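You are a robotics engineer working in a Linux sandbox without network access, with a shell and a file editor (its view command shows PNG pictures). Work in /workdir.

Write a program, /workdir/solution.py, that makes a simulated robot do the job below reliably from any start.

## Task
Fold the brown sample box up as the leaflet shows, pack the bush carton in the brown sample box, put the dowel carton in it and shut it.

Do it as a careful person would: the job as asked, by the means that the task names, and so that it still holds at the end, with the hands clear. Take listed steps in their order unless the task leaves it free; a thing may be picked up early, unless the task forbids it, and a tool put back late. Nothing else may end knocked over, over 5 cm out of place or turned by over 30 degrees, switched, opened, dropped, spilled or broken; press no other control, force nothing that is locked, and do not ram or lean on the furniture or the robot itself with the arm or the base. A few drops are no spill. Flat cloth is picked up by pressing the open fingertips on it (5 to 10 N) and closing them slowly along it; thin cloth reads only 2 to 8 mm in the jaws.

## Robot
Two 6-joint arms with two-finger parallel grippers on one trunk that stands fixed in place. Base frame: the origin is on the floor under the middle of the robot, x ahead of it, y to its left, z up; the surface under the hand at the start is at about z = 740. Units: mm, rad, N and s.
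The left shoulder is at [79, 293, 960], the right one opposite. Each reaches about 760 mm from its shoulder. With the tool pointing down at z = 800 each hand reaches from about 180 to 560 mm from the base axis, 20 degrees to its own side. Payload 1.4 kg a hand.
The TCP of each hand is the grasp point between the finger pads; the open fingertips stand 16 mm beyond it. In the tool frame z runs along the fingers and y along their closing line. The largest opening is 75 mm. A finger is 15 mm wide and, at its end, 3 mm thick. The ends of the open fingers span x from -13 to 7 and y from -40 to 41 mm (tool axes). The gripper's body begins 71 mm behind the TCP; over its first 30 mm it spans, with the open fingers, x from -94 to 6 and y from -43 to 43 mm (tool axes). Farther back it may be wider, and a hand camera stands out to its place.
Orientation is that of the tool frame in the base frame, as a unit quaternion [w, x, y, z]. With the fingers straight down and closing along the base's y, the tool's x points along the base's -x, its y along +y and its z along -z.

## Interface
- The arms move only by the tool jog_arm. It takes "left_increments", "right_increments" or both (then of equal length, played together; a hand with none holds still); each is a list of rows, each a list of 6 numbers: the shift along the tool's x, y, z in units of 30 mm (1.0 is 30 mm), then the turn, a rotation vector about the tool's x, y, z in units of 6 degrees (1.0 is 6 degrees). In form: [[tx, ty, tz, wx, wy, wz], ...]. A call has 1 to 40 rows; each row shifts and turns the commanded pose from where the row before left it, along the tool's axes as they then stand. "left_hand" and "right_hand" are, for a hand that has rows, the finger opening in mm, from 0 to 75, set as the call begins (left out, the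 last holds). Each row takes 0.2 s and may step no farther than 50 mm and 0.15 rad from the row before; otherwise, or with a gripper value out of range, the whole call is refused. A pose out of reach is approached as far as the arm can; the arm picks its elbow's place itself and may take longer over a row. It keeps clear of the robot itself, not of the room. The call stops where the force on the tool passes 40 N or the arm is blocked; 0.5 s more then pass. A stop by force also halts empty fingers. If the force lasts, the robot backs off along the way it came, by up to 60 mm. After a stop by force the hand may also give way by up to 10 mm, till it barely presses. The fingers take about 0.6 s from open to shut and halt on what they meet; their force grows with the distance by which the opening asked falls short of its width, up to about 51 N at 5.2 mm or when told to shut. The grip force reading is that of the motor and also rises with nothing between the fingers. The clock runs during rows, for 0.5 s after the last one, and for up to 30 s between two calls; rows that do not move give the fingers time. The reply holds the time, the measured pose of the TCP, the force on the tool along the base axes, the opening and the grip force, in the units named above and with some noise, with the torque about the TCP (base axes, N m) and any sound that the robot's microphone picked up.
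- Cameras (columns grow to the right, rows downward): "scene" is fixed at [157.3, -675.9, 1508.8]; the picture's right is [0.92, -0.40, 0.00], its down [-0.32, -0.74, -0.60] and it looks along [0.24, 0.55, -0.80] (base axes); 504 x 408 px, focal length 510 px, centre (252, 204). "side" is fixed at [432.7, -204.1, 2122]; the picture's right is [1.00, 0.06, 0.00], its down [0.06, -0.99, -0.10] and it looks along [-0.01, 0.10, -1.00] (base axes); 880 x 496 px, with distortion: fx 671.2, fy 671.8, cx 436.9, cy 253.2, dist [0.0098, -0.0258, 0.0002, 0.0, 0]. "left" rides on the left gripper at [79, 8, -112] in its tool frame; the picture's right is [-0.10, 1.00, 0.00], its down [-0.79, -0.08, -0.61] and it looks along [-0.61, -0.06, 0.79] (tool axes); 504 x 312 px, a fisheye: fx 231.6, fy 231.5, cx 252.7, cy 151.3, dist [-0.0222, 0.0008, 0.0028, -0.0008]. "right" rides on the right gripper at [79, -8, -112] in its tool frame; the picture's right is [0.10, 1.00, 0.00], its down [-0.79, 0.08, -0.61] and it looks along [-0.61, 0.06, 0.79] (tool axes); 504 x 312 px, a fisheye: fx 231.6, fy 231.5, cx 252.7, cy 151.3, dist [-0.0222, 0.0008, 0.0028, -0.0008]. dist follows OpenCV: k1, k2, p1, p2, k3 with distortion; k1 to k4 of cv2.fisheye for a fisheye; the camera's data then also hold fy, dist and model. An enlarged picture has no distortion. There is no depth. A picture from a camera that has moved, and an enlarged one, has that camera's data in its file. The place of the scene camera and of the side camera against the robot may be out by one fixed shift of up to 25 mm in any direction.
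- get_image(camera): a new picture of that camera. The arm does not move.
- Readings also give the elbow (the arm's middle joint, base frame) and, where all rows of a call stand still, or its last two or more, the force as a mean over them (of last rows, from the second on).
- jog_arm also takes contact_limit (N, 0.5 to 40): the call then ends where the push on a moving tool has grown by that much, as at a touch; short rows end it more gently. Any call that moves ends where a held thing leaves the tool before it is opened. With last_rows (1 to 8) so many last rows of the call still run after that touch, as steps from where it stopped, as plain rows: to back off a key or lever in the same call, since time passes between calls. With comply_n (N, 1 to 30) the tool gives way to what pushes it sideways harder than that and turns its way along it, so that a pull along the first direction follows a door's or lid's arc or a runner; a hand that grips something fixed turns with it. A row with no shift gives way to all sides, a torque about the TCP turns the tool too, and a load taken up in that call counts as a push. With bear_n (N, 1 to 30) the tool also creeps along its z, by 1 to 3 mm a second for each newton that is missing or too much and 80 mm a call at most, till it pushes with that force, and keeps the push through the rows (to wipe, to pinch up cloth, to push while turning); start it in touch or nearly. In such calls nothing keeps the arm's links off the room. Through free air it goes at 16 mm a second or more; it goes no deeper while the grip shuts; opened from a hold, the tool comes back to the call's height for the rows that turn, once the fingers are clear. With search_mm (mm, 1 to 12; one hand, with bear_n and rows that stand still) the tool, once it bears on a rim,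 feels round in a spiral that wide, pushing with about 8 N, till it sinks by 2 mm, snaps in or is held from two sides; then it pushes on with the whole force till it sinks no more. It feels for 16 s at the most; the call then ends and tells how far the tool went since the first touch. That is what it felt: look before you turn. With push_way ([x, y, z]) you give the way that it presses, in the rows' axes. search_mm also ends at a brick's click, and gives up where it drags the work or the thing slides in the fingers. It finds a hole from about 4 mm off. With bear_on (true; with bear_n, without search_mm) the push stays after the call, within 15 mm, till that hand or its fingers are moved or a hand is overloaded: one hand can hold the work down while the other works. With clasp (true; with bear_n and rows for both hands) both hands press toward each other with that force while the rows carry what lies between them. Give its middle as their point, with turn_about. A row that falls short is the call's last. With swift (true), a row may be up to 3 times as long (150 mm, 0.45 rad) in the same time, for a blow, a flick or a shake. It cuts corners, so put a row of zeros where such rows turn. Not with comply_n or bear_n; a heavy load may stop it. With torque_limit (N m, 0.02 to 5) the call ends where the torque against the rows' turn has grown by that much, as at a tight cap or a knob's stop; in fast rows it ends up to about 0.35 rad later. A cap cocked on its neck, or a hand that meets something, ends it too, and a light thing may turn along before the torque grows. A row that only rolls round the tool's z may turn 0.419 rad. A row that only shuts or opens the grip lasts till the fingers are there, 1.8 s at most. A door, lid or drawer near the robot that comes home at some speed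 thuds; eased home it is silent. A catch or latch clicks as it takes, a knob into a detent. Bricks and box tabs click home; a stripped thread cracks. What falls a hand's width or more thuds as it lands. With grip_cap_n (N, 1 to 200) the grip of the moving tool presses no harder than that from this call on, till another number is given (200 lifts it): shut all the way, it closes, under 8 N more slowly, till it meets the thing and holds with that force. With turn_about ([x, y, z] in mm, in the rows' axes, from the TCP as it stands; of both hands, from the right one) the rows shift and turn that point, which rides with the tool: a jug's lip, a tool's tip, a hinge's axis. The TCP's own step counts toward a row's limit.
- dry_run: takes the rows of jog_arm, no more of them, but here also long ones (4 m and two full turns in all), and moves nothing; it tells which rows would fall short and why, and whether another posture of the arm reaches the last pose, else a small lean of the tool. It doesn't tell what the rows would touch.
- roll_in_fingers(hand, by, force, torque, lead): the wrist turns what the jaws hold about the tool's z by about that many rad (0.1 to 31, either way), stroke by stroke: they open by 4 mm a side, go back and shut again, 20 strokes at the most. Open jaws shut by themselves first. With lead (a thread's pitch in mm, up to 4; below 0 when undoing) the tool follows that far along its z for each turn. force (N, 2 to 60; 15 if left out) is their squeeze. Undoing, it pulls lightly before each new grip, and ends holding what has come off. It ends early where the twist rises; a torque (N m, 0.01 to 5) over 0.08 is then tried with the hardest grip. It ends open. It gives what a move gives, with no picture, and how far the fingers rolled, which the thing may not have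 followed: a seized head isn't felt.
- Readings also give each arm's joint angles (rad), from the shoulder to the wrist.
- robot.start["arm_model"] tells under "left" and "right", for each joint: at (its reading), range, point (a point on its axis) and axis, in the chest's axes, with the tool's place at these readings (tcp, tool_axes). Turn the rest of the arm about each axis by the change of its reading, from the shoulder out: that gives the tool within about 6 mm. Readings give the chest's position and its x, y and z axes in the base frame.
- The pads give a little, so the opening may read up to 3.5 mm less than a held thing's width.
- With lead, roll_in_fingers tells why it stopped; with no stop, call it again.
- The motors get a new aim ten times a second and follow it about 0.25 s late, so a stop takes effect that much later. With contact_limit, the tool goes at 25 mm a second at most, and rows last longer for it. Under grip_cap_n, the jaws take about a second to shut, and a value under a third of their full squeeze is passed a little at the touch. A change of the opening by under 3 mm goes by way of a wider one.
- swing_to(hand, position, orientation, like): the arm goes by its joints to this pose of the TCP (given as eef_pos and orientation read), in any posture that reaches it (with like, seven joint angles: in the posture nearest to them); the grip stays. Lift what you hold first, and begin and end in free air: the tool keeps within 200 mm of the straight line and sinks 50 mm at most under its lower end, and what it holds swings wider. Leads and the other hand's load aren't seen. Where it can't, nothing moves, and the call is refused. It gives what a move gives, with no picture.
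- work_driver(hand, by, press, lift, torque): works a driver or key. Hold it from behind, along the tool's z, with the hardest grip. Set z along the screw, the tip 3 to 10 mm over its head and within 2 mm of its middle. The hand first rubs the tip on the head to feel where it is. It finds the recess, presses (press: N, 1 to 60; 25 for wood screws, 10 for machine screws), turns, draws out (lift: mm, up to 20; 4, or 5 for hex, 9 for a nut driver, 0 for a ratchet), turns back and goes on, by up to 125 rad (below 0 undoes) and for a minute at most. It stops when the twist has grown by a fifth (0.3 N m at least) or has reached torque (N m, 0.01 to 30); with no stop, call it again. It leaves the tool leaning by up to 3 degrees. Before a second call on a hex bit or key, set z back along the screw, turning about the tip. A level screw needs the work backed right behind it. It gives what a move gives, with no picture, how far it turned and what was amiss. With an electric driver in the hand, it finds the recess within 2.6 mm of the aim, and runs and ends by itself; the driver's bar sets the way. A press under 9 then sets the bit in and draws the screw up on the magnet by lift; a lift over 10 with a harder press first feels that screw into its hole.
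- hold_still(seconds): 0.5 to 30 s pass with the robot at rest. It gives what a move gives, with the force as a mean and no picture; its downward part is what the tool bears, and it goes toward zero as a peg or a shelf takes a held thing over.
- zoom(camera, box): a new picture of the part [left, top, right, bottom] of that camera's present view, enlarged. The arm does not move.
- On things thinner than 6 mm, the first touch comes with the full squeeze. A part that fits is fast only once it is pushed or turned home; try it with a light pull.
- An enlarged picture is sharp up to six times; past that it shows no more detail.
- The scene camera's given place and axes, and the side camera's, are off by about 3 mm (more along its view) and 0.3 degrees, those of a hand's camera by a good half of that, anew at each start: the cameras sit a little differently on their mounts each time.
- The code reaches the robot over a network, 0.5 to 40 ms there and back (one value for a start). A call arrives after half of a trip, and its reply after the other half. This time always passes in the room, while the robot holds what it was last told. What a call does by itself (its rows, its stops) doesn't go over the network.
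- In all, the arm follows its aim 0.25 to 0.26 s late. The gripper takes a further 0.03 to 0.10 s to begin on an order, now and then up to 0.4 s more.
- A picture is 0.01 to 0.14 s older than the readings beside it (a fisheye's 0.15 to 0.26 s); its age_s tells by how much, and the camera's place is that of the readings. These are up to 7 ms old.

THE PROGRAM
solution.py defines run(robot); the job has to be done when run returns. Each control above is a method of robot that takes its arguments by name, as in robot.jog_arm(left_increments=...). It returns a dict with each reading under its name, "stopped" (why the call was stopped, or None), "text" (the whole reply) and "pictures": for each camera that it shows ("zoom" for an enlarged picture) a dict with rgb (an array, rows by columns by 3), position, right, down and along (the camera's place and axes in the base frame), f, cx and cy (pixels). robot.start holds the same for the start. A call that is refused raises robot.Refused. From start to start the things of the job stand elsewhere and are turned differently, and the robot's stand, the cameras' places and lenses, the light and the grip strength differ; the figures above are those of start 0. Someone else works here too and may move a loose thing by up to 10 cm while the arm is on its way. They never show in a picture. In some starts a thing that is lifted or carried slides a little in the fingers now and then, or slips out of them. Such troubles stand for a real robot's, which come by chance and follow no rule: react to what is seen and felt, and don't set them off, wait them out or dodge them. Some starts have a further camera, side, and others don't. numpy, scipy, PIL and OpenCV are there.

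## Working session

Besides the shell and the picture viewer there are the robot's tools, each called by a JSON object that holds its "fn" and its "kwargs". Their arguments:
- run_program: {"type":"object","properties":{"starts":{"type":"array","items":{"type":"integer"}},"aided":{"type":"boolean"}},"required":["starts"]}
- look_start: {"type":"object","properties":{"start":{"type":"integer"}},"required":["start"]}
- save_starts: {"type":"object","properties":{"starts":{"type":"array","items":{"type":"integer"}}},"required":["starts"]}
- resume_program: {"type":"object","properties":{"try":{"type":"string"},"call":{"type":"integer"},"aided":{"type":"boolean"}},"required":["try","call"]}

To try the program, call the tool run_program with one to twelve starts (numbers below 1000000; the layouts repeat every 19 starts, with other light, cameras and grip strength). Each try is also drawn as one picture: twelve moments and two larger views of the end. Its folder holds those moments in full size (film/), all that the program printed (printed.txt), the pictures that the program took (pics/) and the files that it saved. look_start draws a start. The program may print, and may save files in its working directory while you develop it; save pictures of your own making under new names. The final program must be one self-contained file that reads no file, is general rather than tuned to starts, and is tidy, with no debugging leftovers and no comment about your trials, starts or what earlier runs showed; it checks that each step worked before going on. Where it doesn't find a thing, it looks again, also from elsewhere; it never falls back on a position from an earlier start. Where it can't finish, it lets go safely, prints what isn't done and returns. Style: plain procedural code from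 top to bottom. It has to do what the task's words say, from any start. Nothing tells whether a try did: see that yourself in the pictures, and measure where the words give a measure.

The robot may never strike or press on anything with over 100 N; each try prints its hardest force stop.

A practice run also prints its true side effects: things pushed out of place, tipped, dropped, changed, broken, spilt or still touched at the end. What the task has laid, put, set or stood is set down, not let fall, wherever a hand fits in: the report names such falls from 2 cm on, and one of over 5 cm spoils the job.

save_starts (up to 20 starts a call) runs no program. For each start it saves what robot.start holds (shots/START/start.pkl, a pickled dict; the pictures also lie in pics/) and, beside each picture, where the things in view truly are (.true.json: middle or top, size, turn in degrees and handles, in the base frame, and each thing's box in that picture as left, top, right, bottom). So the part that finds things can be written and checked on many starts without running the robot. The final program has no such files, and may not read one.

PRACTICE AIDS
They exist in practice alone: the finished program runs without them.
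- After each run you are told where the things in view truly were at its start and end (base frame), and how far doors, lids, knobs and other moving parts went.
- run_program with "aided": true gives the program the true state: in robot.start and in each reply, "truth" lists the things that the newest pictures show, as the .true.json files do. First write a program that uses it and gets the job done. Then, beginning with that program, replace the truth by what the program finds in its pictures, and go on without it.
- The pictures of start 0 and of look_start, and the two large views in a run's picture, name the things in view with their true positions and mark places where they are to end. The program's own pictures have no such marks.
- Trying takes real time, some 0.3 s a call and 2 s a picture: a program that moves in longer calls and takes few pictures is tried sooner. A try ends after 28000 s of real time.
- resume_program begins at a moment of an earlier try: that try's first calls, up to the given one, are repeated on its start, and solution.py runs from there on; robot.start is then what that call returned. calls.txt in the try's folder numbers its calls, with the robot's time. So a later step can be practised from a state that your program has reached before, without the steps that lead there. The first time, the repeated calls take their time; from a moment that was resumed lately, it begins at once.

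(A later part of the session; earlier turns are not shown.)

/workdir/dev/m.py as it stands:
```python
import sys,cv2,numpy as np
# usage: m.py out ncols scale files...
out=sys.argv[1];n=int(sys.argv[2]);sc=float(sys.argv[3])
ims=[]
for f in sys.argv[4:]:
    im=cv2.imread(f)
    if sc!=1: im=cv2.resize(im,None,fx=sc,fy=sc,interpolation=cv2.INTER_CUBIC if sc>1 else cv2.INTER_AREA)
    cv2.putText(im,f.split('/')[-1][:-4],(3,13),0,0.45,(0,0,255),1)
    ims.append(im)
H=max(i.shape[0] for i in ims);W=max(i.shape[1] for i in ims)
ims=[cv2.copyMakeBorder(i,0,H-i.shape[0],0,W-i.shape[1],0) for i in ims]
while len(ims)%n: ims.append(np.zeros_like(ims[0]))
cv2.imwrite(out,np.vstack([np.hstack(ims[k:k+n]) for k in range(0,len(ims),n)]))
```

```bash
cd /workdir; python3 dev/m.py dev/v/a.png 3 0.8 runs/002_start5/pics/00[1-7]_zoom.png; sed -n 446,1092p solution.py | head -c 29000
```

```text
# ---------------------------------------------------------------- seeing

def snap(hand):
    """A picture of the hand's camera. tint is 0 for grey and 0.5 for card; each carton's paint is 1 in its own map.
    card is 1 on card, -1 on the table, and 0 on what may hide the box: dark things and the cartons."""
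    lens = S.robot.get_image(camera=real(hand))['pictures'][real(hand)]
    rgb = cv2.GaussianBlur(lens['rgb'].astype('f4'), (0, 0), 0.7) + 6
    hues, light = np.log(rgb) @ np.float32([[1, -0.6], [0, 1], [-1, -0.4]]), rgb.mean(-1)
    tint, yellow = cv2.split(hues - S.grey.setdefault(real(hand), np.median(hues[light > np.median(light)], 0)))
    bright = light > 0.5 * np.percentile(light, 85)
    paint = {'bush': -tint / 0.8, 'dowel': np.minimum(yellow / 0.28, tint)}
    card = ((abs(tint - 0.52) < 0.27) & (yellow < 0.08)).astype('f4') - (bright & (abs(tint + 0.05) < 0.25))
    for image in paint.values():
        for contour in cv2.findContours(np.uint8(image > 0.6), cv2.RETR_EXTERNAL, cv2.CHAIN_APPROX_SIMPLE)[0]:
            hull = cv2.convexHull(contour)
            if 200 < cv2.contourArea(hull) < 20000:
                cv2.polylines(cv2.fillConvexPoly(card, hull, 0), [hull], True, 0, 5)
    u, _, vt = np.linalg.svd(np.array([lens['right'], lens['down'], lens['along']]).T)
    mount = inv(read_pose(hand)) @ np.diag([1, S.side, 1, 1]) @ pose(u @ vt, lens['position'])
    return SimpleNamespace(hand=hand, lens=lens, tint=tint, card=card, paint=paint, mount=mount,
                           joints=read_joints(hand))


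def eye(view, error=None):
    e = S.error[view.hand] if error is None else error
    return true_pose(view.hand, view.joints, e) @ view.mount @ pose(rot(e[18:]), e[15:18])


def pixels(view, points):
    """Where points, given in the camera's frame, lie in its fisheye picture."""
    lens = view.lens
    r = np.hypot(points[..., 0], points[..., 1]) + 1e-9
    t = np.arctan2(r, points[..., 2])
    scale = t * np.polyval([*lens['dist'][::-1], 1], np.minimum(t * t, 2.5)) / r
    return points[..., :2] * scale[..., None] * (lens['f'], lens['fy']) + (lens['cx'] - 0.5, lens['cy'] - 0.5)


def sample(image, places):
    return cv2.remap(image, places.astype('f4'), None, cv2.INTER_LINEAR)


def onto_table(camera, points):
    """Where the rays from the camera through these points meet the table."""
    c = camera[:3, 3]
    return c[:2] + (points[..., :2] - c[:2]) * (c[2] - TABLE) / np.maximum(c[2] - points[..., 2:], 5)


def plan_view(view, image, centre, size, cell):
    """The picture as it falls on a square of the table; rows run along y."""
    ticks = (np.arange(size) - size // 2) * cell
    x, y = np.meshgrid(centre[0] + ticks, centre[1] + ticks)
    return sample(image, pixels(view, apply(inv(eye(view)), np.stack([x, y, np.full(x.shape, TABLE)], -1))))


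def rim(name):
    """Points along a panel's outline, in the middle of the card, and the outward direction at each."""
    points, outward = [], []
    outline = PANELS[name][3]
    for a, b in zip(outline, np.roll(outline, -1, 0)):
        n = int(np.ceil(np.linalg.norm(b - a) / 5))
        points += [(*p, 1.5) for p in np.linspace(a, b, n, endpoint=False)]
        outward += [(0, 0, 0)] + [np.r_[b[1] - a[1], a[0] - b[0], 0] / np.linalg.norm(b - a)] * (n - 1)
    return np.array(points), np.array(outward)


RIMS = {name: rim(name) for name in PANELS}


def silhouette(project, angles, shape):
    """The box drawn with a function that takes points of the box frame to pixels."""
    mask = np.zeros(shape, 'f4')
    frames = panel_frames(angles)
    for name, (points, _) in RIMS.items():
        for face in project(apply(frames[name], points + [[(0, 0, -1.5)], [(0, 0, 1.5)]])):
            cv2.fillPoly(mask, [np.round(np.clip(face, -2000, 2000) * 8).astype('i4')], 1, shift=3)
    return mask


def drawn(view, M, angles):
    """The silhouette in the picture, M being the box's pose in the camera's frame."""
    return silhouette(lambda p: pixels(view, apply(M, p)), angles, view.card.shape)


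def agreement(view, M, angles):
    """The share of the box's silhouette that is card in the picture, less the share that is not,
    and less the card that juts out of it."""
    mask = np.uint8(drawn(view, M, angles))
    card = cv2.morphologyEx(np.uint8(view.card > 0.5), cv2.MORPH_OPEN, np.ones((3, 3)))
    patches = cv2.connectedComponents(card | mask)[1]
    jutting = np.isin(patches, np.unique(patches[mask > 0])) & (card > cv2.dilate(mask, np.ones((7, 7))))
    inside = view.card[mask > 0]
    return (inside.sum() - 1.5 * jutting.sum()) / (abs(inside).sum() + 200)


def search(view, place, angles, shift, turns):
    """The best match of the box's silhouette within this shift and these turns of a place."""
    cell, half, reach = 5, 75, int(shift / 5)
    seen = plan_view(view, view.card, place, 2 * (half + reach) + 1, cell)
    camera, found = eye(view), []
    for turn in turns:
        box = on_table(place[0], place[1], place[2] + turn)
        mask = silhouette(lambda p: (onto_table(camera, apply(box, p)) - place[:2]) / cell + half, angles,
                          (2 * half + 1,) * 2)
        scores = cv2.matchTemplate(seen, 2 * mask - cv2.dilate(mask, np.ones((11, 11))), cv2.TM_CCORR)
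        _, score, _, spot = cv2.minMaxLoc(scores)
        found.append((score, *(place[:2] + (np.array(spot) - reach) * cell), place[2] + turn))
    return np.array(max(found)[1:])


def find_edges(view, M, angles, reach):
    """For each panel: points of its outline, where the picture shows them, and the edge's normal there."""
    mask, frames, edges = drawn(view, M, angles), panel_frames(angles), {}
    steps = np.arange(-reach - 3, reach + 3.01, 0.5)
    for name, (points, outward) in RIMS.items():
        def place(p):
            return pixels(view, apply(M @ frames[name], p))
        middle = place(points)
        normal = (place(points + np.cross(outward, (0, 0, 1))) - middle)[:, ::-1] * (1, -1)
        normal *= np.sign(((place(points + outward) - middle) * normal).sum(1, keepdims=True))
        normal /= np.linalg.norm(normal, axis=1, keepdims=True) + 1e-9
        face = np.sign(((place(points + (0, 0, 1)) - middle) * normal).sum(1, keepdims=True))
        points = points + face * (0, 0, 1.5)
        line = place(points)[:, None] + normal[:, None] * steps[:, None]
        tint, card, model = (sample(image, line) for image in (view.tint, view.card, mask))
        drop = (tint[:, 3:-9] - tint[:, 9:-3]) * ((card[:, :-12] > 0.5) & (card[:, 12:] < -0.5))
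        weight = (drop * np.exp(-(steps[6:-6] / reach) ** 2 / 2))
        weight = drop ** 2 * (abs(np.arange(drop.shape[1]) - weight.argmax(1)[:, None]) <= 2)
        offset = weight @ steps[6:-6] / (weight.sum(1) + 1e-9)
        free = (model[:, (steps >= 2) & (steps <= 5)].max(1) < 0.5) & outward.any(1)
        good = free & (drop.max(1) > 0.2) & (abs(offset) < reach - 0.5)
        if good.any():
            edges[name] = points[good], (place(points) + normal * offset[:, None])[good], normal[good]
    return edges


def fit_edges(view, model, spread, reaches):
    """Fit the unknowns of model(x) -> (box in the camera's frame, angles) to the edges in the picture."""
    x = np.zeros(len(spread))
    for reach in reaches:
        edges = find_edges(view, *model(x * spread), reach)

        def misses(x):
            M, angles = model(x * spread)
            frames = panel_frames(angles)
            return np.concatenate([((pixels(view, apply(M @ frames[name], p)) - seen) * normal).sum(1)
                                   for name, (p, seen, normal) in edges.items()] + [x])
        fit = least_squares(misses, x, loss='soft_l1', f_scale=reach / 8, max_nfev=8)
        x = fit.x
    count = (abs(fit.fun[:-len(x)]) < 1).sum()
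    covariance = np.linalg.inv(fit.jac.T @ fit.jac + np.eye(len(x))) * np.outer(spread, spread)
    return x * spread, covariance, count


def sighting(view, place):
    """The camera's pose in the flat blank's frame, its weights, and the number of edge points that fit."""
    rough = inv(on_table(*place)) @ eye(view)

    def model(x):
        return inv(rough @ pose(rot(x[3:]), x[:3])), {}
    x, covariance, count = fit_edges(view, model, np.array([25, 25, 25, 0.07, 0.07, 0.07]), (16, 10, 6, 3, 3))
    covariance += np.diag([0.4] * 3 + [0.002] * 3) ** 2
    return inv(model(x)[0]), np.linalg.cholesky(np.linalg.inv(covariance)).T, count


def calibrate(sets):
    """Fit both arms' errors to sets of sightings, each set with the blank in one place. Returns the last place."""
    middle = {hand: solve(hand, pose(facing(180), (350, y, 800)), S.joints[hand])[0]
              for hand, y in zip(HANDS, (200, -200))}

    def unpack(x):
        return (dict(zip(HANDS, x[:42].reshape(2, 21) * ARM_SPREAD)),
                x[42:].reshape(-1, 3) * (10, 10, 2) + [place for place, _ in sets])

    def misses(x):
        errors, places = unpack(x)
        parts = [x[:42], x[42:] / 5]
        for hand, q in middle.items():
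            parts.append((true_pose(hand, q, errors[hand]) - forward(hand, q)[0])[:3, 3] / (4, 6, 3))
        for place, (_, sightings) in zip(places, sets):
            parts += [weights @ difference(on_table(*place) @ camera, eye(view, errors[view.hand]))
                      for view, camera, weights in sightings]
        return np.concatenate(parts)
    fit = least_squares(misses, np.zeros(42 + 3 * len(sets)), max_nfev=10)
    fit = least_squares(misses, fit.x, loss='soft_l1', f_scale=2, max_nfev=6)
    S.error, places = unpack(fit.x)
    for hand in HANDS:
        S.goal[hand] = push(true_pose(hand, S.joints[hand]))
    return places[-1]


def measure_box(view, angles, unsure, shift, turns):
    """Fit the box's place and hinge angles to a picture, beginning with these angles. Also gives the agreement."""
    place, camera, expected, angles = search(view, S.place, angles, shift, turns), eye(view), angles, dict(angles)
    M = inv(camera) @ on_table(*place)
    for name in unsure:
        def score(a):
            return (drawn(view, M, {**angles, name: a}) * view.card).sum() - 3 * abs(a - expected[name])
        angles[name] = max([angles[name], *range(0, 112, 6)], key=score)
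    names = [name for name in PANELS if angles[name] or name in unsure]
    spread = np.r_[[0.4] * 3, [0.003] * 3, 15, 15, 4, [8 if name in unsure else 1.5 for name in names]]

    def model(x):
        return (inv(camera @ pose(rot(x[3:6]), x[:3])) @ on_table(*place + x[6:9]),
                {**angles, **{name: angles[name] + d for name, d in zip(names, x[9:])}})
    x, _, count = fit_edges(view, model, spread, (10, 6, 3))
    return agreement(view, *model(x)) if count >= 40 else 0, place + x[6:9], model(x)[1]


def look(hand, *unsure):
    """Find the box from where the hand is. The angles of the panels named may be far from what is expected.
    A picture that does not fit at once is taken again, since the arm may not have been at rest."""
    near, wide = (25, (0, -3, 3)), (130, range(-36, 37, 4))
    fits = [measure_box(snap(hand), S.angles, unsure, *near)]
    if fits[0][0] < 0.88:
        wait(0.5)
        view = snap(hand)
        fits = [measure_box(view, S.angles, unsure, *scope) for scope in (near, wide)]
    if unsure and max(fit[0] for fit in fits) < 0.88:
        fits += [measure_box(view, {**S.angles, **dict(zip(unsure, guess))}, unsure, 130, range(-12, 13, 4))
                 for guess in product((0, 30, 60, 90), repeat=min(2, len(unsure)))]
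    score, place, angles = max(fits, key=lambda fit: fit[0])
    if score > 0.82:
        S.place = place
        S.angles.update({name: angles[name] for name in unsure})
    return score > 0.82


def find_carton(view, name, centre, radius, misfit):
    """The carton's place on the table within this radius of a point, or None. misfit is an angle of view."""
    cell, camera = radius / 120, eye(view)
    paint = plan_view(view, view.paint[name], centre, 241, cell)
    blobs = [cv2.morphologyEx(np.uint8(paint > level), cv2.MORPH_CLOSE, np.ones((5, 5))) for level in (0.36, 0.18)]
    corners = (np.indices((2, 2, 2)).reshape(3, -1).T - (0.5, 0.5, 0)) * CARTONS[name]
    turns = np.linspace(0, 2 * np.pi, 36, endpoint=False)
    directions = np.array([np.cos(turns), np.sin(turns)])
    found = []
    for contour in [c for blob in blobs for c in cv2.findContours(blob, cv2.RETR_EXTERNAL, cv2.CHAIN_APPROX_NONE)[0]]:
        if 800 < cv2.contourArea(cv2.convexHull(contour)) * cell ** 2 < 12000:
            points = (contour[:, 0] - 120) * cell + centre[:2]
            extent = (points @ directions).max(0) + cell / 3

            def misses(place):
                return (onto_table(camera, apply(on_table(*place), corners)) @ directions).max(0) - extent
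            for yaw in (0, 60, 120):
                fit = least_squares(misses, (*points.mean(0), yaw), loss='soft_l1', max_nfev=15)
                distance = np.linalg.norm((*fit.x[:2], TABLE) - camera[:3, 3])
                if fit.x[0] > 220:
                    found.append(((fit.fun.std() + abs(fit.fun.mean()) / 2) / distance, *fit.x))
    return np.array(min(found)[1:]) if found and min(found)[0] < misfit else None


# ---------------------------------------------------------------- getting ready

# Views of the whole table, the left hand's mirrored for the right: x, y, z, turn, pitch, roll.
SURVEY = ((290, 200, 990, 0, 0, 0), (290, 200, 990, 0, -30, 0), (350, 170, 900, 45, -10, 20))
SURVEY_MORE = ((330, 330, 990, 0, -15, -10), (300, 150, 980, -30, 15, 0), (380, 200, 960, 25, -20, 0))
# Views of the blank at its first station, for both hands alike: x, z, turn, pitch, roll.
CLOSE_VIEWS = ((300, 880, 0, -5, 0), (310, 830, 50, -15, 0), (350, 815, 45, 10, -22), (370, 810, 0, -35, 0),
               (350, 815, -50, 10, 22), (310, 830, -45, -15, -10))
# Places of the box (x, y, yaw) that keep the work within reach and clear of the robot and the leaflet.
FAR_SIDE_STATION = (335, -35, 180)
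NEAR_SIDE_STATION = (392, -25, 175)
FRONT_STATION = (362, -25, 177)
NEAR_WING_STATION = (392, -25, 178)
LID_STATION = (372, -8, 177)
PARKING_Y = 250


def rest(*hands):
    """Out of the other hand's way."""
    travel({hand: pose(facing(180), (280, 330, 930) if hand == 'left' else (280, -380, 990)) for hand in hands})


def retreat():
    """Let go of the box and draw both hands back, the higher one first. A carton stays in the fingers."""
    for hand in sorted(HANDS, key=lambda hand: -read_pose(hand)[2, 3]):
        for drawn_back in (50, 0):
            restart(hand)
            T, aside = S.goal[hand][0], pose(p=(0, 30 if hand == 'left' else -30, 0))
            try:
                if T[2, 3] > TABLE + 150:
                    move({hand: aside @ T}, slack=100)
                    break
                if reading(hand, 'width') > 1.2 and not holding(hand):
                    fingers(hand, max(reading(hand, 'width'), 60), FULL_GRIP)
                T = T @ pose(p=(0, 0, -drawn_back))
                move({hand: [T, raised(T, 30), aside @ raised(T, 110 - drawn_back)]}, slack=100)
                break
            except RuntimeError as trouble:
                print(f'could not draw back: {trouble}')
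                restart(hand)


def attempt(action, *arguments):
    """Do something; if the robot stops or cannot reach, draw back and return False."""
    try:
        outcome = action(*arguments)
        return outcome is None or bool(outcome)
    except (RuntimeError, ValueError, S.robot.Refused) as trouble:
        print(f'{action.__name__}: {trouble}')
        retreat()
        return False


def survey(x, y, z, turn, pitch, roll):
    z = max(z, 1000) if S.angles['back'] > 10 else z
    travel({hand: pose(facing(180 - s * turn, pitch, s * roll), (x, s * y, z)) for hand, s in zip(HANDS, (1, -1))},
           {hand: 75 for hand in HANDS}, still=1)
    return [snap(hand) for hand in HANDS]


def sightings(views, place):
    found = [(view, *sighting(view, search(view, place, {}, 70, (0, -6, 6)))) for view in views]
    return [(view, camera, weights) for view, camera, weights, count in found
            if count > 70 and agreement(view, inv(camera), {}) > 0.8]


def find_blank():
    """Find the flat blank, choose the hands' parts, and calibrate the arms on it for a first time."""
    for view_pose in SURVEY + SURVEY_MORE:
        found = []
        for view in survey(*view_pose):
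            for yaw in (0, 180):
                place = search(view, np.array([400, 0, yaw]), {}, 450, range(-90, 90, 5))
                found.append((sighting(view, place)[2], *place))
        count, x, y, yaw = max(found)
        if count > 150:
            break
    else:
        return False
    if np.cos(np.radians(yaw)) > 0:
        load_arms(-1)
        y, yaw = -y, 180 - yaw
    place = np.array([x, y, yaw % 360])
    views = [view for view_pose in SURVEY for view in survey(*view_pose)]
    S.sets = [(place, sightings(views, place))]
    S.place = calibrate(S.sets)
    S.cartons = {name: seen_from_afar(views, name) for name in CARTONS}
    return True


def seen_from_afar(views, name):
    for misfit in (0.015, 0.05):
        for view in views:
            place = find_carton(view, name, np.array([450, 100 * S.side]), 420, misfit)
            if place is not None:
                return place
    return None


def seek_carton(name):
    """Look for a carton all over the table."""
    for view_pose in SURVEY + SURVEY_MORE:
        place = seen_from_afar(survey(*view_pose), name)
        if place is not None:
            S.cartons[name] = place
            return
    raise RuntimeError(f'the {name} carton is not to be seen')


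def over_carton(place, way, height):
    azimuth, pitch = way
    return on_table(*place) @ at(facing(azimuth, pitch), (0, 0, height))


def way_to_carry(hand, places, pitches):
    """How to hold a carton so that the hand reaches all of these places, and the margin."""
    return choose(hand, lambda *way: [over_carton(place, way, z) for place in places for z in (3, 80)],
                  [(azimuth, pitch) for pitch in pitches for azimuth in (0, 180)], 3, alone=True)


def way_to_press(hand, points, force, ways=None):
    """The lean and twist with which the fingertips can press on all of these points, and the margin."""
    def path(*way):
        poses = [leaning(hand, p, *way) for p in points]
        return [waypoint for T in poses for waypoint in (push(T, (0, 0, -force)), raised(T, 65))]
    return choose(hand, path, ways or product((15, 0, 30, -15, 40, 50, 60), (0, 75, -75)), alone=True)


def see_carton(hand, name, hover):
    """Look at the carton from this pose; if it is not there, look all over. True if it lay where expected."""
    expected, second = S.cartons[name], hover @ pose(spin(y=12), (-20, 0, -50))
    for T, misfit in ((hover, 0.015), (second if margin(hand, second, alone=True) > 0 else raised(hover, 15), 0.04)):
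        travel({hand: T}, {hand: 75}, still=1)
        place = find_carton(snap(hand), name, expected, 170, misfit)
        if place is not None:
            break
    else:
        seek_carton(name)
        return False
    place[2] += 180 * round((expected[2] - place[2]) / 180)
    S.cartons[name] = place
    return np.linalg.norm((place - expected)[:2]) < 25 and abs((place - expected)[2]) < 20


def slide(goals, ways, force, steps):
    """Press closed fingertips on things and slide them; goals(t) gives each hand's point for t from 0 to 1."""
    def tips(t):
        return {hand: leaning(hand, point, *ways[hand]) for hand, point in goals(t).items()}
    down = np.array([0, 0, -force])
    travel({hand: raised(T, 55) for hand, T in tips(0).items()}, {hand: 0 for hand in ways})
    move({hand: [raised(T, 6), push(T, down)] for hand, T in tips(0).items()}, step=12)
    landing = {hand: apply(where(hand), TIP) - point for hand, point in goals(0).items()}
    for times in (np.arange(1, steps + 1) / steps, (1, 1), (1, 1)):
        left = {hand: (point + landing[hand] - apply(where(hand), TIP)) * (1, 1, 0) for hand, point in goals(1).items()}
        if max(map(np.linalg.norm, left.values())) < 4:
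            break
        move({hand: [push(tips(t)[hand], down + 0.4 * force * d / max(np.linalg.norm(d), 6)) for t in times]
              for hand, d in left.items()}, step=50)
    move({hand: [push(T, down / 3), raised(T, 15), raised(T, 70)] for hand, T in tips(1).items()})


def slide_carton(hand, name, shift):
    p, shift = np.r_[S.cartons[name][:2], TABLE + 16], np.r_[shift, 0]
    way, spare = way_to_press(hand, [p, p + shift], 5)
    if spare < -5:
        seek_carton(name)
        raise RuntimeError(f'the {name} carton is out of reach')
    if see_carton(hand, name, raised(leaning(hand, p, *way), 60)):
        p[:2] = S.cartons[name][:2]
        slide(lambda t: {hand: p + t * shift}, {hand: way}, 5, int(np.linalg.norm(shift) / 14) + 2)
        S.cartons[name][:2] += shift[:2]


def bring_in_reach(hand, name):
    """Slide a carton toward the hand's shoulder, or outward if it lies too near the robot."""
    p = S.cartons[name][:2]
    inward = (S.arm[hand].points[0][:2] - p) * max(0.05, 1 - 420 / span(hand, (*p, 0)))
    slide_carton(hand, name, inward if p[0] > 300 else (340 - p[0], 0))


def holding(hand):
    """Whether a carton that was taken up is still in the fingers."""
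    if S.held[hand] and abs(reading(hand, 'width') - CARTONS[S.held[hand]][1] + 1) > 4:
        S.held[hand] = None
    return bool(S.held[hand])


def pick(hand, name, way, floor=0):
    """Take the carton up from where it lies. False if it had moved or is not in the fingers.
    If something kept a finger from getting down beside it, it is slid along for the next try."""
    if not see_carton(hand, name, over_carton(S.cartons[name], way, 75)):
        return False
    place, width = S.cartons[name], CARTONS[name][1]
    room = 16 if floor else 30
    move({hand: [over_carton(place, way, 65), over_carton(place, way, 30),
                 push(over_carton(place, way, floor + 2), (0, 0, -2))]}, {hand: width + room}, step=18)
    z = apply(where(hand), TIP)[2] - TABLE
    move({hand: over_carton(place, way, min(z, floor + 6) + 3)}, {hand: width - 9}, step=2, still=3)
    S.held[hand], S.taken = name, (way, floor)
    if holding(hand):
        move({hand: over_carton(place, way, 85 if floor else 30)}, step=12)
    if not holding(hand):
        move({hand: over_carton(place, way, 85)}, {hand: width + room})
        if z > 7 and not floor:
            along = on_table(*place)[:2, 0]
            slide_carton(hand, name, along * np.copysign(60, along @ ((400, PARKING_Y) - place[:2])))
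    return holding(hand)


def set_down(hand, name, place, way, floor=0):
    """Lower the held carton until it bears on what is under it, and let go."""
    low = over_carton(place, way, floor + 4)
    move({hand: [raised(low, 10), push(low, (0, 0, -2))]}, step=12)
    if apply(where(hand), TIP)[2] > TABLE + floor + 17:
        raise RuntimeError(f'the {name} carton does not go down')
    move({hand: raised(low, 1)}, {hand: CARTONS[name][1] + 14}, still=1)
    S.held[hand], S.cartons[name] = None, np.array(place, float)
    move({hand: raised(low, 85)})


def parked(place):
    """Clear of the blank at all of its stations, and in the left hand's easy reach."""
    half = 43 * abs(np.sin(np.radians(place[2]))) + 24 * abs(np.cos(np.radians(place[2])))
    return place[1] - half > max(PARKING_Y, blank_top()) - 32 and place[0] > 280 and span('left', (*place[:2], 0)) < 450


def blank_top():
    """A carton at this y or beyond is clear of the blank as it now lies."""
    corners = np.concatenate([outline for *_, outline in PANELS.values()])
    return apply(on_table(*S.place), np.c_[corners, np.zeros(len(corners))])[:, 1].max() + 55


def move_carton(name):
    """One step toward the parking place. A carton on the right is first put where the left hand gets at it."""
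    place, other = S.cartons[name], S.cartons['dowel' if name == 'bush' else 'bush']
    hand = 'left' if place[1] > -60 else 'right'
    slots = [(x, max(PARKING_Y, blank_top()), 0) for x in range(325, 490, 10)] if hand == 'left' else [(285, -15, 90)]
    slot = max(slots, key=lambda slot: min(np.linalg.norm(slot[:2] - other[:2]), 110))
    options = [(way_to_carry(hand, (place, goal), (0, -12, 12)), goal) for goal in (slot, np.add(slot, (0, 0, 180)))]
    (way, spare), slot = max(options, key=lambda option: (min(option[0][1], 3), -abs(option[0][0][1])))
    rest(OTHER[hand])
    if spare < 0:
        bring_in_reach(hand, name)
    elif holding(hand) or pick(hand, name, way):
        travel({hand: over_carton(slot, way, 45)})
        if holding(hand):
            set_down(hand, name, slot, way)
        else:
            seek_carton(name)


def park_cartons():
    """Bring both cartons out of the blank's way, to where the left hand can pack them later."""
    for _ in range(14):
        for name in CARTONS:
            if S.cartons[name] is None and not attempt(seek_carton, name):
                return False
        waiting = [name for name, place in S.cartons.items() if not parked(place)]
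        if not waiting:
            return True
        attempt(move_carton, min(waiting, key=lambda name: S.cartons[name][0]))
    return False


def drag(station):
    """Slide the blank toward a station with both hands, aiming beyond it since the fingertips creep on the card.
    Where one hand cannot get at it, the other brings it nearer first."""
    beyond = np.clip(0.3 * (station - S.place), (-15, -25, -4), (15, 25, 4))
    start, goal = on_table(*S.place), on_table(*station + beyond)

    def best(hand, spots, end):
        options = [(*way_to_press(hand, [apply(box, spot) for box in (start, end)], 8), spot) for spot in spots]
        return max(options, key=lambda option: (min(option[1], 3), -max(abs(option[0][0]), 30)))
    plans = {'left': best('left', [(0, -115, 2), (0, -165, 2), (-55, -115, 2)], goal),
             'right': best('right', [(0, 230, 2), (0, 180, 2), (-55, 180, 2)], goal)}
    for hand, (way, spare, _) in plans.items():
        if spare < 0 or way[0] > 40:
            goal = on_table(station[0] + 20, station[1] - (80 if hand == 'left' else -10), S.place[2])
            plans = {OTHER[hand]: best(OTHER[hand], [(0, 50, 2), (0, 0, 2), (0, 100, 2)], goal)}
            rest(hand)
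            break

    def goals(t):
        box = on_table(*S.place + t * (place_of(goal) - S.place))
        return {hand: apply(box, spot) for hand, (_, _, spot) in plans.items()}
    longest = max(np.linalg.norm(goals(1)[hand] - goals(0)[hand]) for hand in plans)
    slide(goals, {hand: plan[0] for hand, plan in plans.items()}, 8, int(longest / 13) + 2)
    S.place = place_of(goal)


def glance(hand, T, unsure):
    """Look at the box from this pose. An arm that was stretched out first needs time to come to rest."""
    stretched = read_joints(hand)[2] < 0.8
    travel({hand: T}, None if holding(hand) else {hand: 75}, still=1)
    if stretched:
        wait(6)
    return look(hand, *unsure)


def overlook(*unsure):
    """Find the box from high above, with one hand or the other."""
    for hand, y, pitch in (('right', -70, -5), ('left', 120, -5), ('right', -200, -20), ('left', 30, -20)):
        rest(OTHER[hand])
        p = (np.clip(S.place[0] - 50, 270, 380), y, 1000 if S.angles['back'] > 10 else 950)
        if attempt(glance, hand, pose(facing(homeward(hand, p), pitch), p), unsure):
            return
    raise RuntimeError('the box is not to be seen')


def find_box(hand, T, *unsure):
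    """Look at the box from this pose; where that fails, from high above."""
    if not attempt(glance, hand, T, unsure):
        overlook(*unsure)
        rest(OTHER[hand])


def crease_frame(name):
    """On a crease, with x across it toward the panel's edge and z up."""
    parent, point, (ax, ay), _ = PANELS[name]
    frame = pose(spin(z=np.degrees(np.arctan2(ax, -ay))), (*point, 0))
    return on_table(*S.place) @ panel_frames(S.angles)[parent] @ frame


def inner_tip(way, opening):
    lean, _, camera = way
    return np.array([5 if lean > 0 else -8 if lean < 0 else 0, -camera * opening / 2, 16])


def astride(crease, way, roll, opening, x, z, press=0, share=1, shove=0):
    """Fingers closing across a crease and rolled inward, the inner tip at (x, z); share is its part of the press.
    A way is the tool's lean toward its camera, its place along the crease, and the side its camera is on."""
    lean, along, camera = way
    tip = inner_tip(way, opening)
    T = crease @ at(spin(y=-roll) @ facing(90 * camera, -lean), (x, along, z), tip)
    return push(T, crease[:3, :3] @ (-shove, 0, -press), tip * (1, share, 1))


def carry(station, sides):
    """Pinch one of these standing sides and slide the box to a station. False if the fingers missed the side."""
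    shift = on_table(*station) @ inv(on_table(*S.place))

    def pinch(name, way, z, moved=np.eye(4)):
        tilt = 90 - S.angles[name]
        return astride(moved @ crease_fr
```

View /workdir/dev/v/a.png

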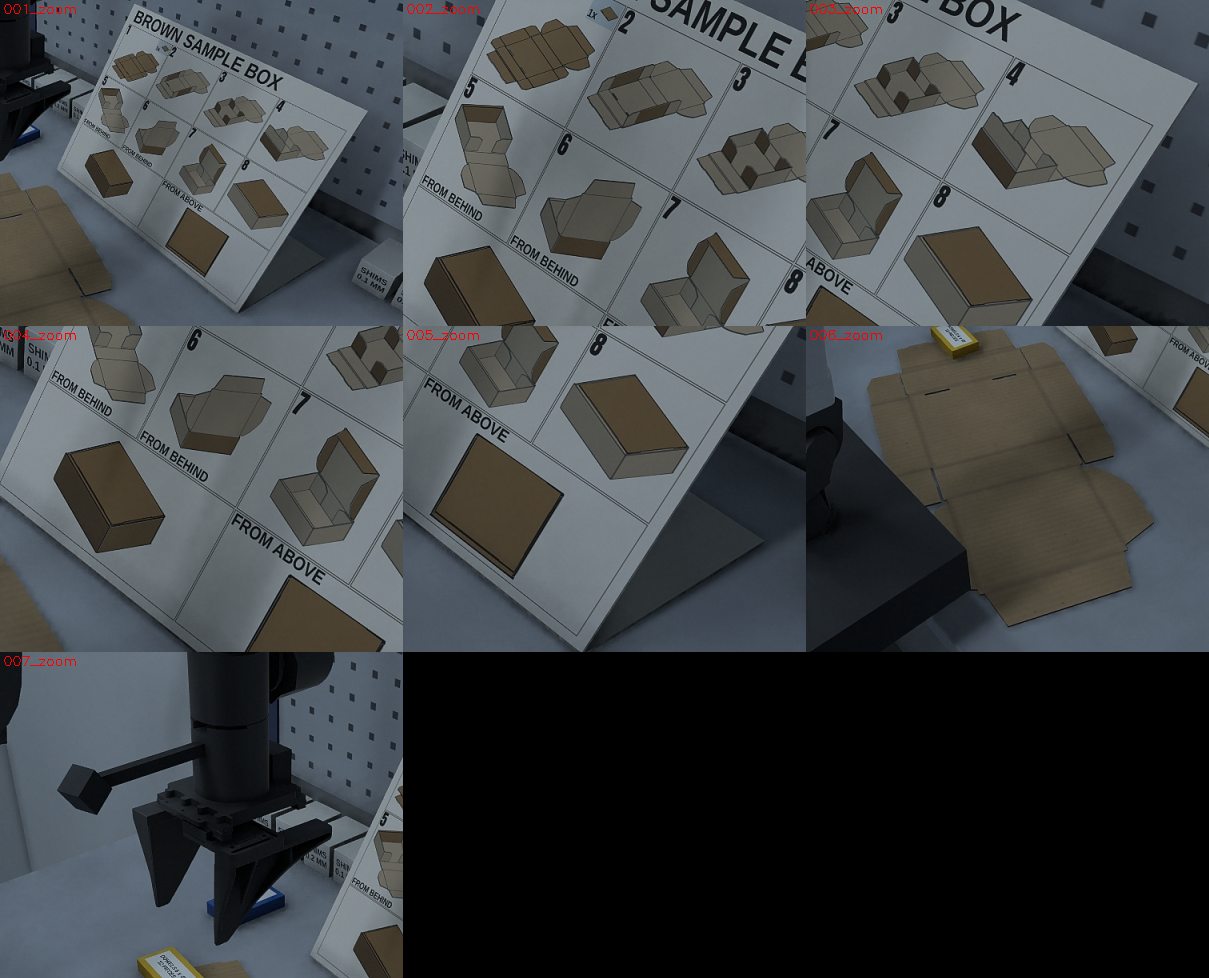

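```bash
cd /workdir; cp -r dev/parts dev/keep/parts_089; sed -n '/^def carry/,/^# ----.* folding/p' solution.py; for s in 68 73 75 77 80; do grep -E "^==|wall" runs/088_start$s/printed.txt | tr '\n' '|' | sed 's/== //g; s/True //g'; echo; done; grep -h "look.* back " runs/088_start7[2-7]/notes.txt | head -30
```

```text
def carry(station, sides):
    """Pinch one of these standing sides and slide the box to a station. False if the fingers missed the side."""
    shift = on_table(*station) @ inv(on_table(*S.place))

    def pinch(name, way, z, moved=np.eye(4)):
        tilt = 90 - S.angles[name]
        return astride(moved @ crease_frame(name), way, -min(tilt, 10), 0, 28 * np.tan(np.radians(tilt)), z)

    def path(*option):
        return [pinch(*option, z, moved) for moved in (np.eye(4), shift) for z in (30, 90)]
    options = [(name, (lean, along, camera)) for lean in (0, 15, -15, 30, -30) for name in sides
               for along, camera in ((-25, 1), (-25, -1), (25, 1), (25, -1))]
    plans = {hand: choose(hand, path, options, alone=True) for hand in ('right', 'left')}
    hand = max(plans, key=lambda hand: min(plans[hand][1], 5))
    option = plans[hand][0]
    rest(OTHER[hand])
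    travel({hand: pinch(*option, 90)[0]}, {hand: 52})
    move({hand: pinch(*option, 30)}, step=18)
    fingers(hand, 0, 20)
    pinched = reading(hand, 'width') > 0.8
    if pinched:
        move({hand: pinch(*option, 30, shift)}, step=10, turn=2.5, still=1)
        S.place = np.array(station, float)
    fingers(hand, 45 if pinched else 0, FULL_GRIP)
    move({hand: raised(S.goal[hand][0], 60)})
    return pinched


def near_station(station, shift, turn):
    return np.linalg.norm((S.place - station)[:2]) < shift and abs(S.place[2] - station[2]) < turn


def bring_to(station, shift=12, turn=3):
    """Carry the box by a side that stands within easy reach; failing that, drag it while its front lies flat."""
    moved = True
    for _ in range(5):
        if near_station(station, shift, turn):
            return True
        sides = [name for name in SIDES if S.angles[name] > 60 and crease_frame(name)[0, 3] < 505]
        moved = attempt(carry, station, sides) if sides and moved or S.angles['inner'] else attempt(drag, station)
        attempt(overlook, *(() if moved else SIDES))
    return near_station(station, shift, turn)


def lay_out_blank():
    """Slide the blank in front of the robot, and calibrate the arms on it from close by."""
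    if not (attempt(overlook) and bring_to(FAR_SIDE_STATION, 18, 5)):
        return False
    views = []
    for x, z, turn, pitch, roll in CLOSE_VIEWS:
        places = {'left': (x, 100, z), 'right': (x, -215, z)}
        travel({hand: pose(facing(homeward(hand, p) + turn, pitch, roll), p) for hand, p in places.items()},
               {hand: 75 for hand in HANDS}, still=1)
        views += [snap(hand) for hand in HANDS]
    found = sightings(views, S.place)
    if min(sum(view.hand == hand for view, *_ in found) for hand in HANDS) < 3:
        return False
    S.place = calibrate(S.sets + [(S.place, found)])
    return True


# ---------------------------------------------------------------- folding
find_blank call 12 t8 [ 403 -283  192]|park_cartons call 42 t48 [ 403 -283  192]|lay_out_blank call 81 t110 [338 -41 180]|fold_sides call 257 t390 [419 -24 173]|fold_ears call 377 t625 [374 -22 175]|fold_front call 414 t716 [374 -21 176]|crease_lid call 653 t1108 [379 -10 177]|raise_back call 681 t1172 [379 -10 177]|pack_bush call 696 t1192 [379 -10 177]|pack_dowel call 711 t1213 [379 -10 177]|shut_box call 743 t1274 [379 -11 177]|wall 1342 near side:90 far side:90 near front ear:90 far front ear:90 front:90 top:77 inner:102 back:88 lid:94 near wing:89 far wing:88 flap:86|
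find_blank call 12 t8 [ 335 -211  158]|park_cartons call 41 t56 [ 335 -211  158]|lay_out_blank call 69 t95 [336 -42 179]|fold_sides call 205 t309 [386 -18 176]|fold_ears call 327 t547 [366 -20 176]|fold_front call 413 t783 [368 -16 178]|crease_lid call 652 t1159 [380  -2 177]|raise_back call 680 t1222 [380  -2 177]|pack_bush call 695 t1241 [380  -2 177]|pack_dowel call 710 t1262 [380  -2 177]|shut_box call 742 t1322 [380  -7 176]|wall 1381 near side:90 far side:90 near front ear:90 far front ear:90 front:90 top:77 inner:102 back:89 lid:94 near wing:90 far wing:88 flap:86|
find_blank call 12 t8 [ 310 -222  175]|park_cartons call 41 t52 [ 310 -222  175]|lay_out_blank call 80 t114 [340 -46 180]|fold_sides call 215 t328 [397 -22 176]|fold_ears call 320 t543 [374 -30 176]|fold_front call 357 t635 [374 -30 176]|crease_lid call 575 t995 [378 -13 177]|raise_back call 603 t1059 [378 -13 178]|pack_bush call 618 t1079 [378 -13 178]|pack_dowel call 633 t1099 [378 -13 178]|shut_box call 665 t1161 [378 -17 177]|wall 1230 near side:90 far side:90 near front ear:90 far front ear:90 front:90 top:82 inner:97 back:89 lid:93 near wing:90 far wing:88 flap:87|
find_blank call 12 t9 [ 443 -338  164]|park_cartons call 41 t54 [ 443 -338  164]|lay_out_blank call 81 t116 [339 -30 182]|fold_sides call 231 t367 [414 -21 174]|fold_ears call 354 t606 [374 -20 179]|fold_front call 391 t697 [375 -19 178]|crease_lid call 625 t1099 [381 -10 177]|raise_back call 653 t1163 [380 -10 177]|pack_bush call 668 t1183 [380 -10 177]|pack_dowel call 683 t1205 [380 -10 177]|shut_box call 715 t1265 [381 -12 177]|wall 1379 near side:90 far side:90 near front ear:90 far front ear:90 front:90 top:79 inner:100 back:90 lid:93 near wing:91 far wing:88 flap:87|
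find_blank call 12 t8 [ 424 -219  183]|park_cartons call 31 t37 [ 424 -220  182]|lay_out_blank call 70 t93 [340 -47 180]|fold_sides call 192 t308 [393 -23 175]|fold_ears call 298 t518 [366 -21 177]|fold_front call 335 t610 [367 -20 177]|crease_lid call 558 t961 [377 -11 177]|raise_back call 586 t1026 [377 -12 177]|pack_bush call 601 t1045 [377 -12 177]|pack_dowel call 616 t1064 [377 -12 177]|shut_box call 648 t1124 [378 -14 176]|wall 1192 near side:90 far side:90 near front ear:90 far front ear:90 front:90 top:81 inner:98 back:90 lid:93 near wing:90 far wing:88 flap:87|
588 t1007 look l  [377 -14 177]  d[ 0.5 -2.2 -0.2] nbear 92/88 fron 96/90 back 1/0 
602 t1035 look l  [377 -10 177]  d[ 1.1  1.8 -0.5] nbear 92/88 fron 96/90 back 18/18 flap 56/46 
613 t1066 look l  [379  -8 177]  d[ 2.7  3.5 -0.7] fron 96/90 back 41/42 
650 t1117 look l  [378  -9 177]  d[ 1.9  2.7 -0.5] fron 96/90 back 36/42 lid 6/nan flap 45/52 
679 t1172 look l  [374  -8 177]  d[-2.7  3.3 -0.1] fron 96/90 back 87/90 lid 91/93 flap 88/87 
655 t1163 look l  [379  -6 177]  d[-1.1 -4.4 -0.1] back 0/-0 
669 t1192 look l  [380  -6 177]  d[-0.3 -3.5 -0.2] back 19/18 
680 t1222 look l  [379  -5 176]  d[-1.  -2.9 -0.3] back 43/42 
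713 t1268 look l  [380  -5 177]  d[ 0.1 -2.6 -0. ] back 39/42 lid 5/nan flap 39/40 
742 t1322 look l  [376  -5 177]  d[-3.8  1.5  0.8] back 93/89 lid 86/94 flap 88/86 
765 t1295 look l  [376 -10 177]  d[-3.8  3.7 -0.2] nbear 95/88 back 0/0 
779 t1324 look l  [377  -9 177]  d[-2.6  4.9 -0.1] nbear 95/88 back 17/18 flap 52/44 
790 t1354 look l  [379  -9 177]  d[-0.8  5.4 -0. ] nbear 95/89 back 43/42 flap 52/46 
823 t1400 look l  [378  -9 177]  d[-1.2  5.   0.1] nbear 95/89 back 42/42 lid 0/nan flap 36/46 
852 t1454 look l  [380 -12 176]  d[-0.5  7.8  0.1] back 90/89 lid 89/94 flap 75/86 
578 t999 look l  [377 -13 177]  d[-0.8 -0.4 -0. ] nbear 93/89 back 0/0 
592 t1028 look l  [379 -11 177]  d[ 1.   1.6 -0.3] nbear 93/89 back 17/17 flap 52/46 
603 t1059 look l  [379 -11 177]  d[ 0.8  2.3 -0.4] back 43/42 flap 52/46 
636 t1104 look l  [379 -11 177]  d[ 0.8  2.5 -0.3] back 39/42 lid 5/nan flap 42/46 
665 t1161 look l  [378 -11 178]  d[0.1 5.4 0.6] back 92/89 lid 87/93 flap 88/87 
569 t952 look l  [373 -14 177]  d[-2.3 -1.3 -0.1] back 0/0 
583 t980 look l  [374 -13 177]  d[-1.1 -0.1 -0.4] nbear 92/88 back 18/18 
594 t1011 look l  [375 -13 177]  d[-0.1  0.1 -0.3] back 42/42 
627 t1057 look l  [376 -12 177]  d[0.1 1.  0. ] back 39/42 lid 4/nan flap 42/45 
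656 t1111 look l  [375 -11 177]  d[-0.8  4.9 -0.2] back 93/90 lid 87/93 flap 88/87 
628 t1104 look l  [380 -12 177]  d[-0.9 -2.9 -0. ] nbear 92/88 back 0/-0 
642 t1133 look l  [382 -11 177]  d[ 1.1 -1.4 -0.3] nbear 92/88 back 18/17 
653 t1163 look l  [381 -10 177]  d[ 1.2 -0.3  0.1] back 42/41 
686 t1210 look l  [382 -10 177]  d[ 1.5 -0.6  0.2] back 37/41 lid 7/nan flap 37/46 
715 t1265 look l  [380 -11 177]  d[-0.5  1.5  0.3] back 93/90 lid 87/93 flap 88/87 
```

```bash
cd /workdir; cat dev/mock2.py | head -70; ls -ld --time-style=full-iso runs/08[4-9]_start{55,46,68,82,83,94} 2>/dev/null | awk '{print $7,$9}'; nproc
```

```text
import sys,os,runpy,numpy as np
sys.path.insert(0,'/workdir/dev')
import wrap,sheet
from scipy.spatial.transform import Rotation as Rot
H=('left','right')
class Mock:
    Refused=KeyError;mock=1
    def __init__(s,i=0):
        s.k=wrap.load();s.st=st=sheet.load(i);k=s.k;k.S.reply=st;k.S.start=st;k.load_arms(1)
        s.T=dict(k.S.command);s.q=dict(k.S.joints);s.w={h:75 for h in H};s.t=0;s.start={**st,**s.read()};s.start['pictures']=st['pictures']
    def read(s):
        r={'stopped':None,'text':'time_s','pictures':{},'time_s':round(s.t,1)}
        for h in H:
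            x,y,z,w=Rot.from_matrix(s.T[h][:3,:3]).as_quat();s.q[h]=s.k.inverse(h,s.T[h],s.q[h])[0]
            r.update({h+'_eef_pos':s.T[h][:3,3],h+'_orientation':[w,x,y,z],h+'_width':s.w[h],h+'_gripper_force':0,h+'_joint angles':np.insert(s.q[h],2,0),h+'_force':[0,0,0]})
        return r
    def jog_arm(s,**k):
        n=0
        for h in H:
            rows=k.get(h+'_increments',[]);assert len(rows)<=40;n=max(n,len(rows))
            for v in rows:
                v=np.array(v)
                if np.linalg.norm(v[:3])*30>50 or np.linalg.norm(v[3:])*np.radians(6)>.15: print('  ROW TOO LONG',v.round(2))
                s.T[h]=s.T[h]@s.k.pose(s.k.rot(np.radians(v[3:]*6)),v[:3]*30);s.q[h]=s.k.inverse(h,s.T[h],s.q[h])[0]
            s.w[h]=k.get(h+'_hand',s.w[h])
        s.t+=.5+.2*n
        return s.read()
    def hold_still(s,seconds): s.t+=seconds;return s.read()
    def get_image(s,camera): return {**s.read(),'pictures':{camera:s.st['pictures'][camera]}}
if __name__=='__main__':
    os.chdir('/tmp');runpy.run_path('/workdir/solution.py')['run'](Mock(int(sys.argv[1]) if len(sys.argv)>1 else 0));print('mock done')
13:03:57.983681198 runs/084_start55
13:17:53.883711749 runs/085_start46
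13:43:37.103768153 runs/086_start55
14:20:09.523848284 runs/087_start46
14:26:31.707862253 runs/087_start55
14:18:16.611844157 runs/087_start68
15:42:24.280028645 runs/088_start68
15:40:30.532024488 runs/088_start82
16:08:44.176086389 runs/089_start83
16:08:57.032086859 runs/089_start94
2
```

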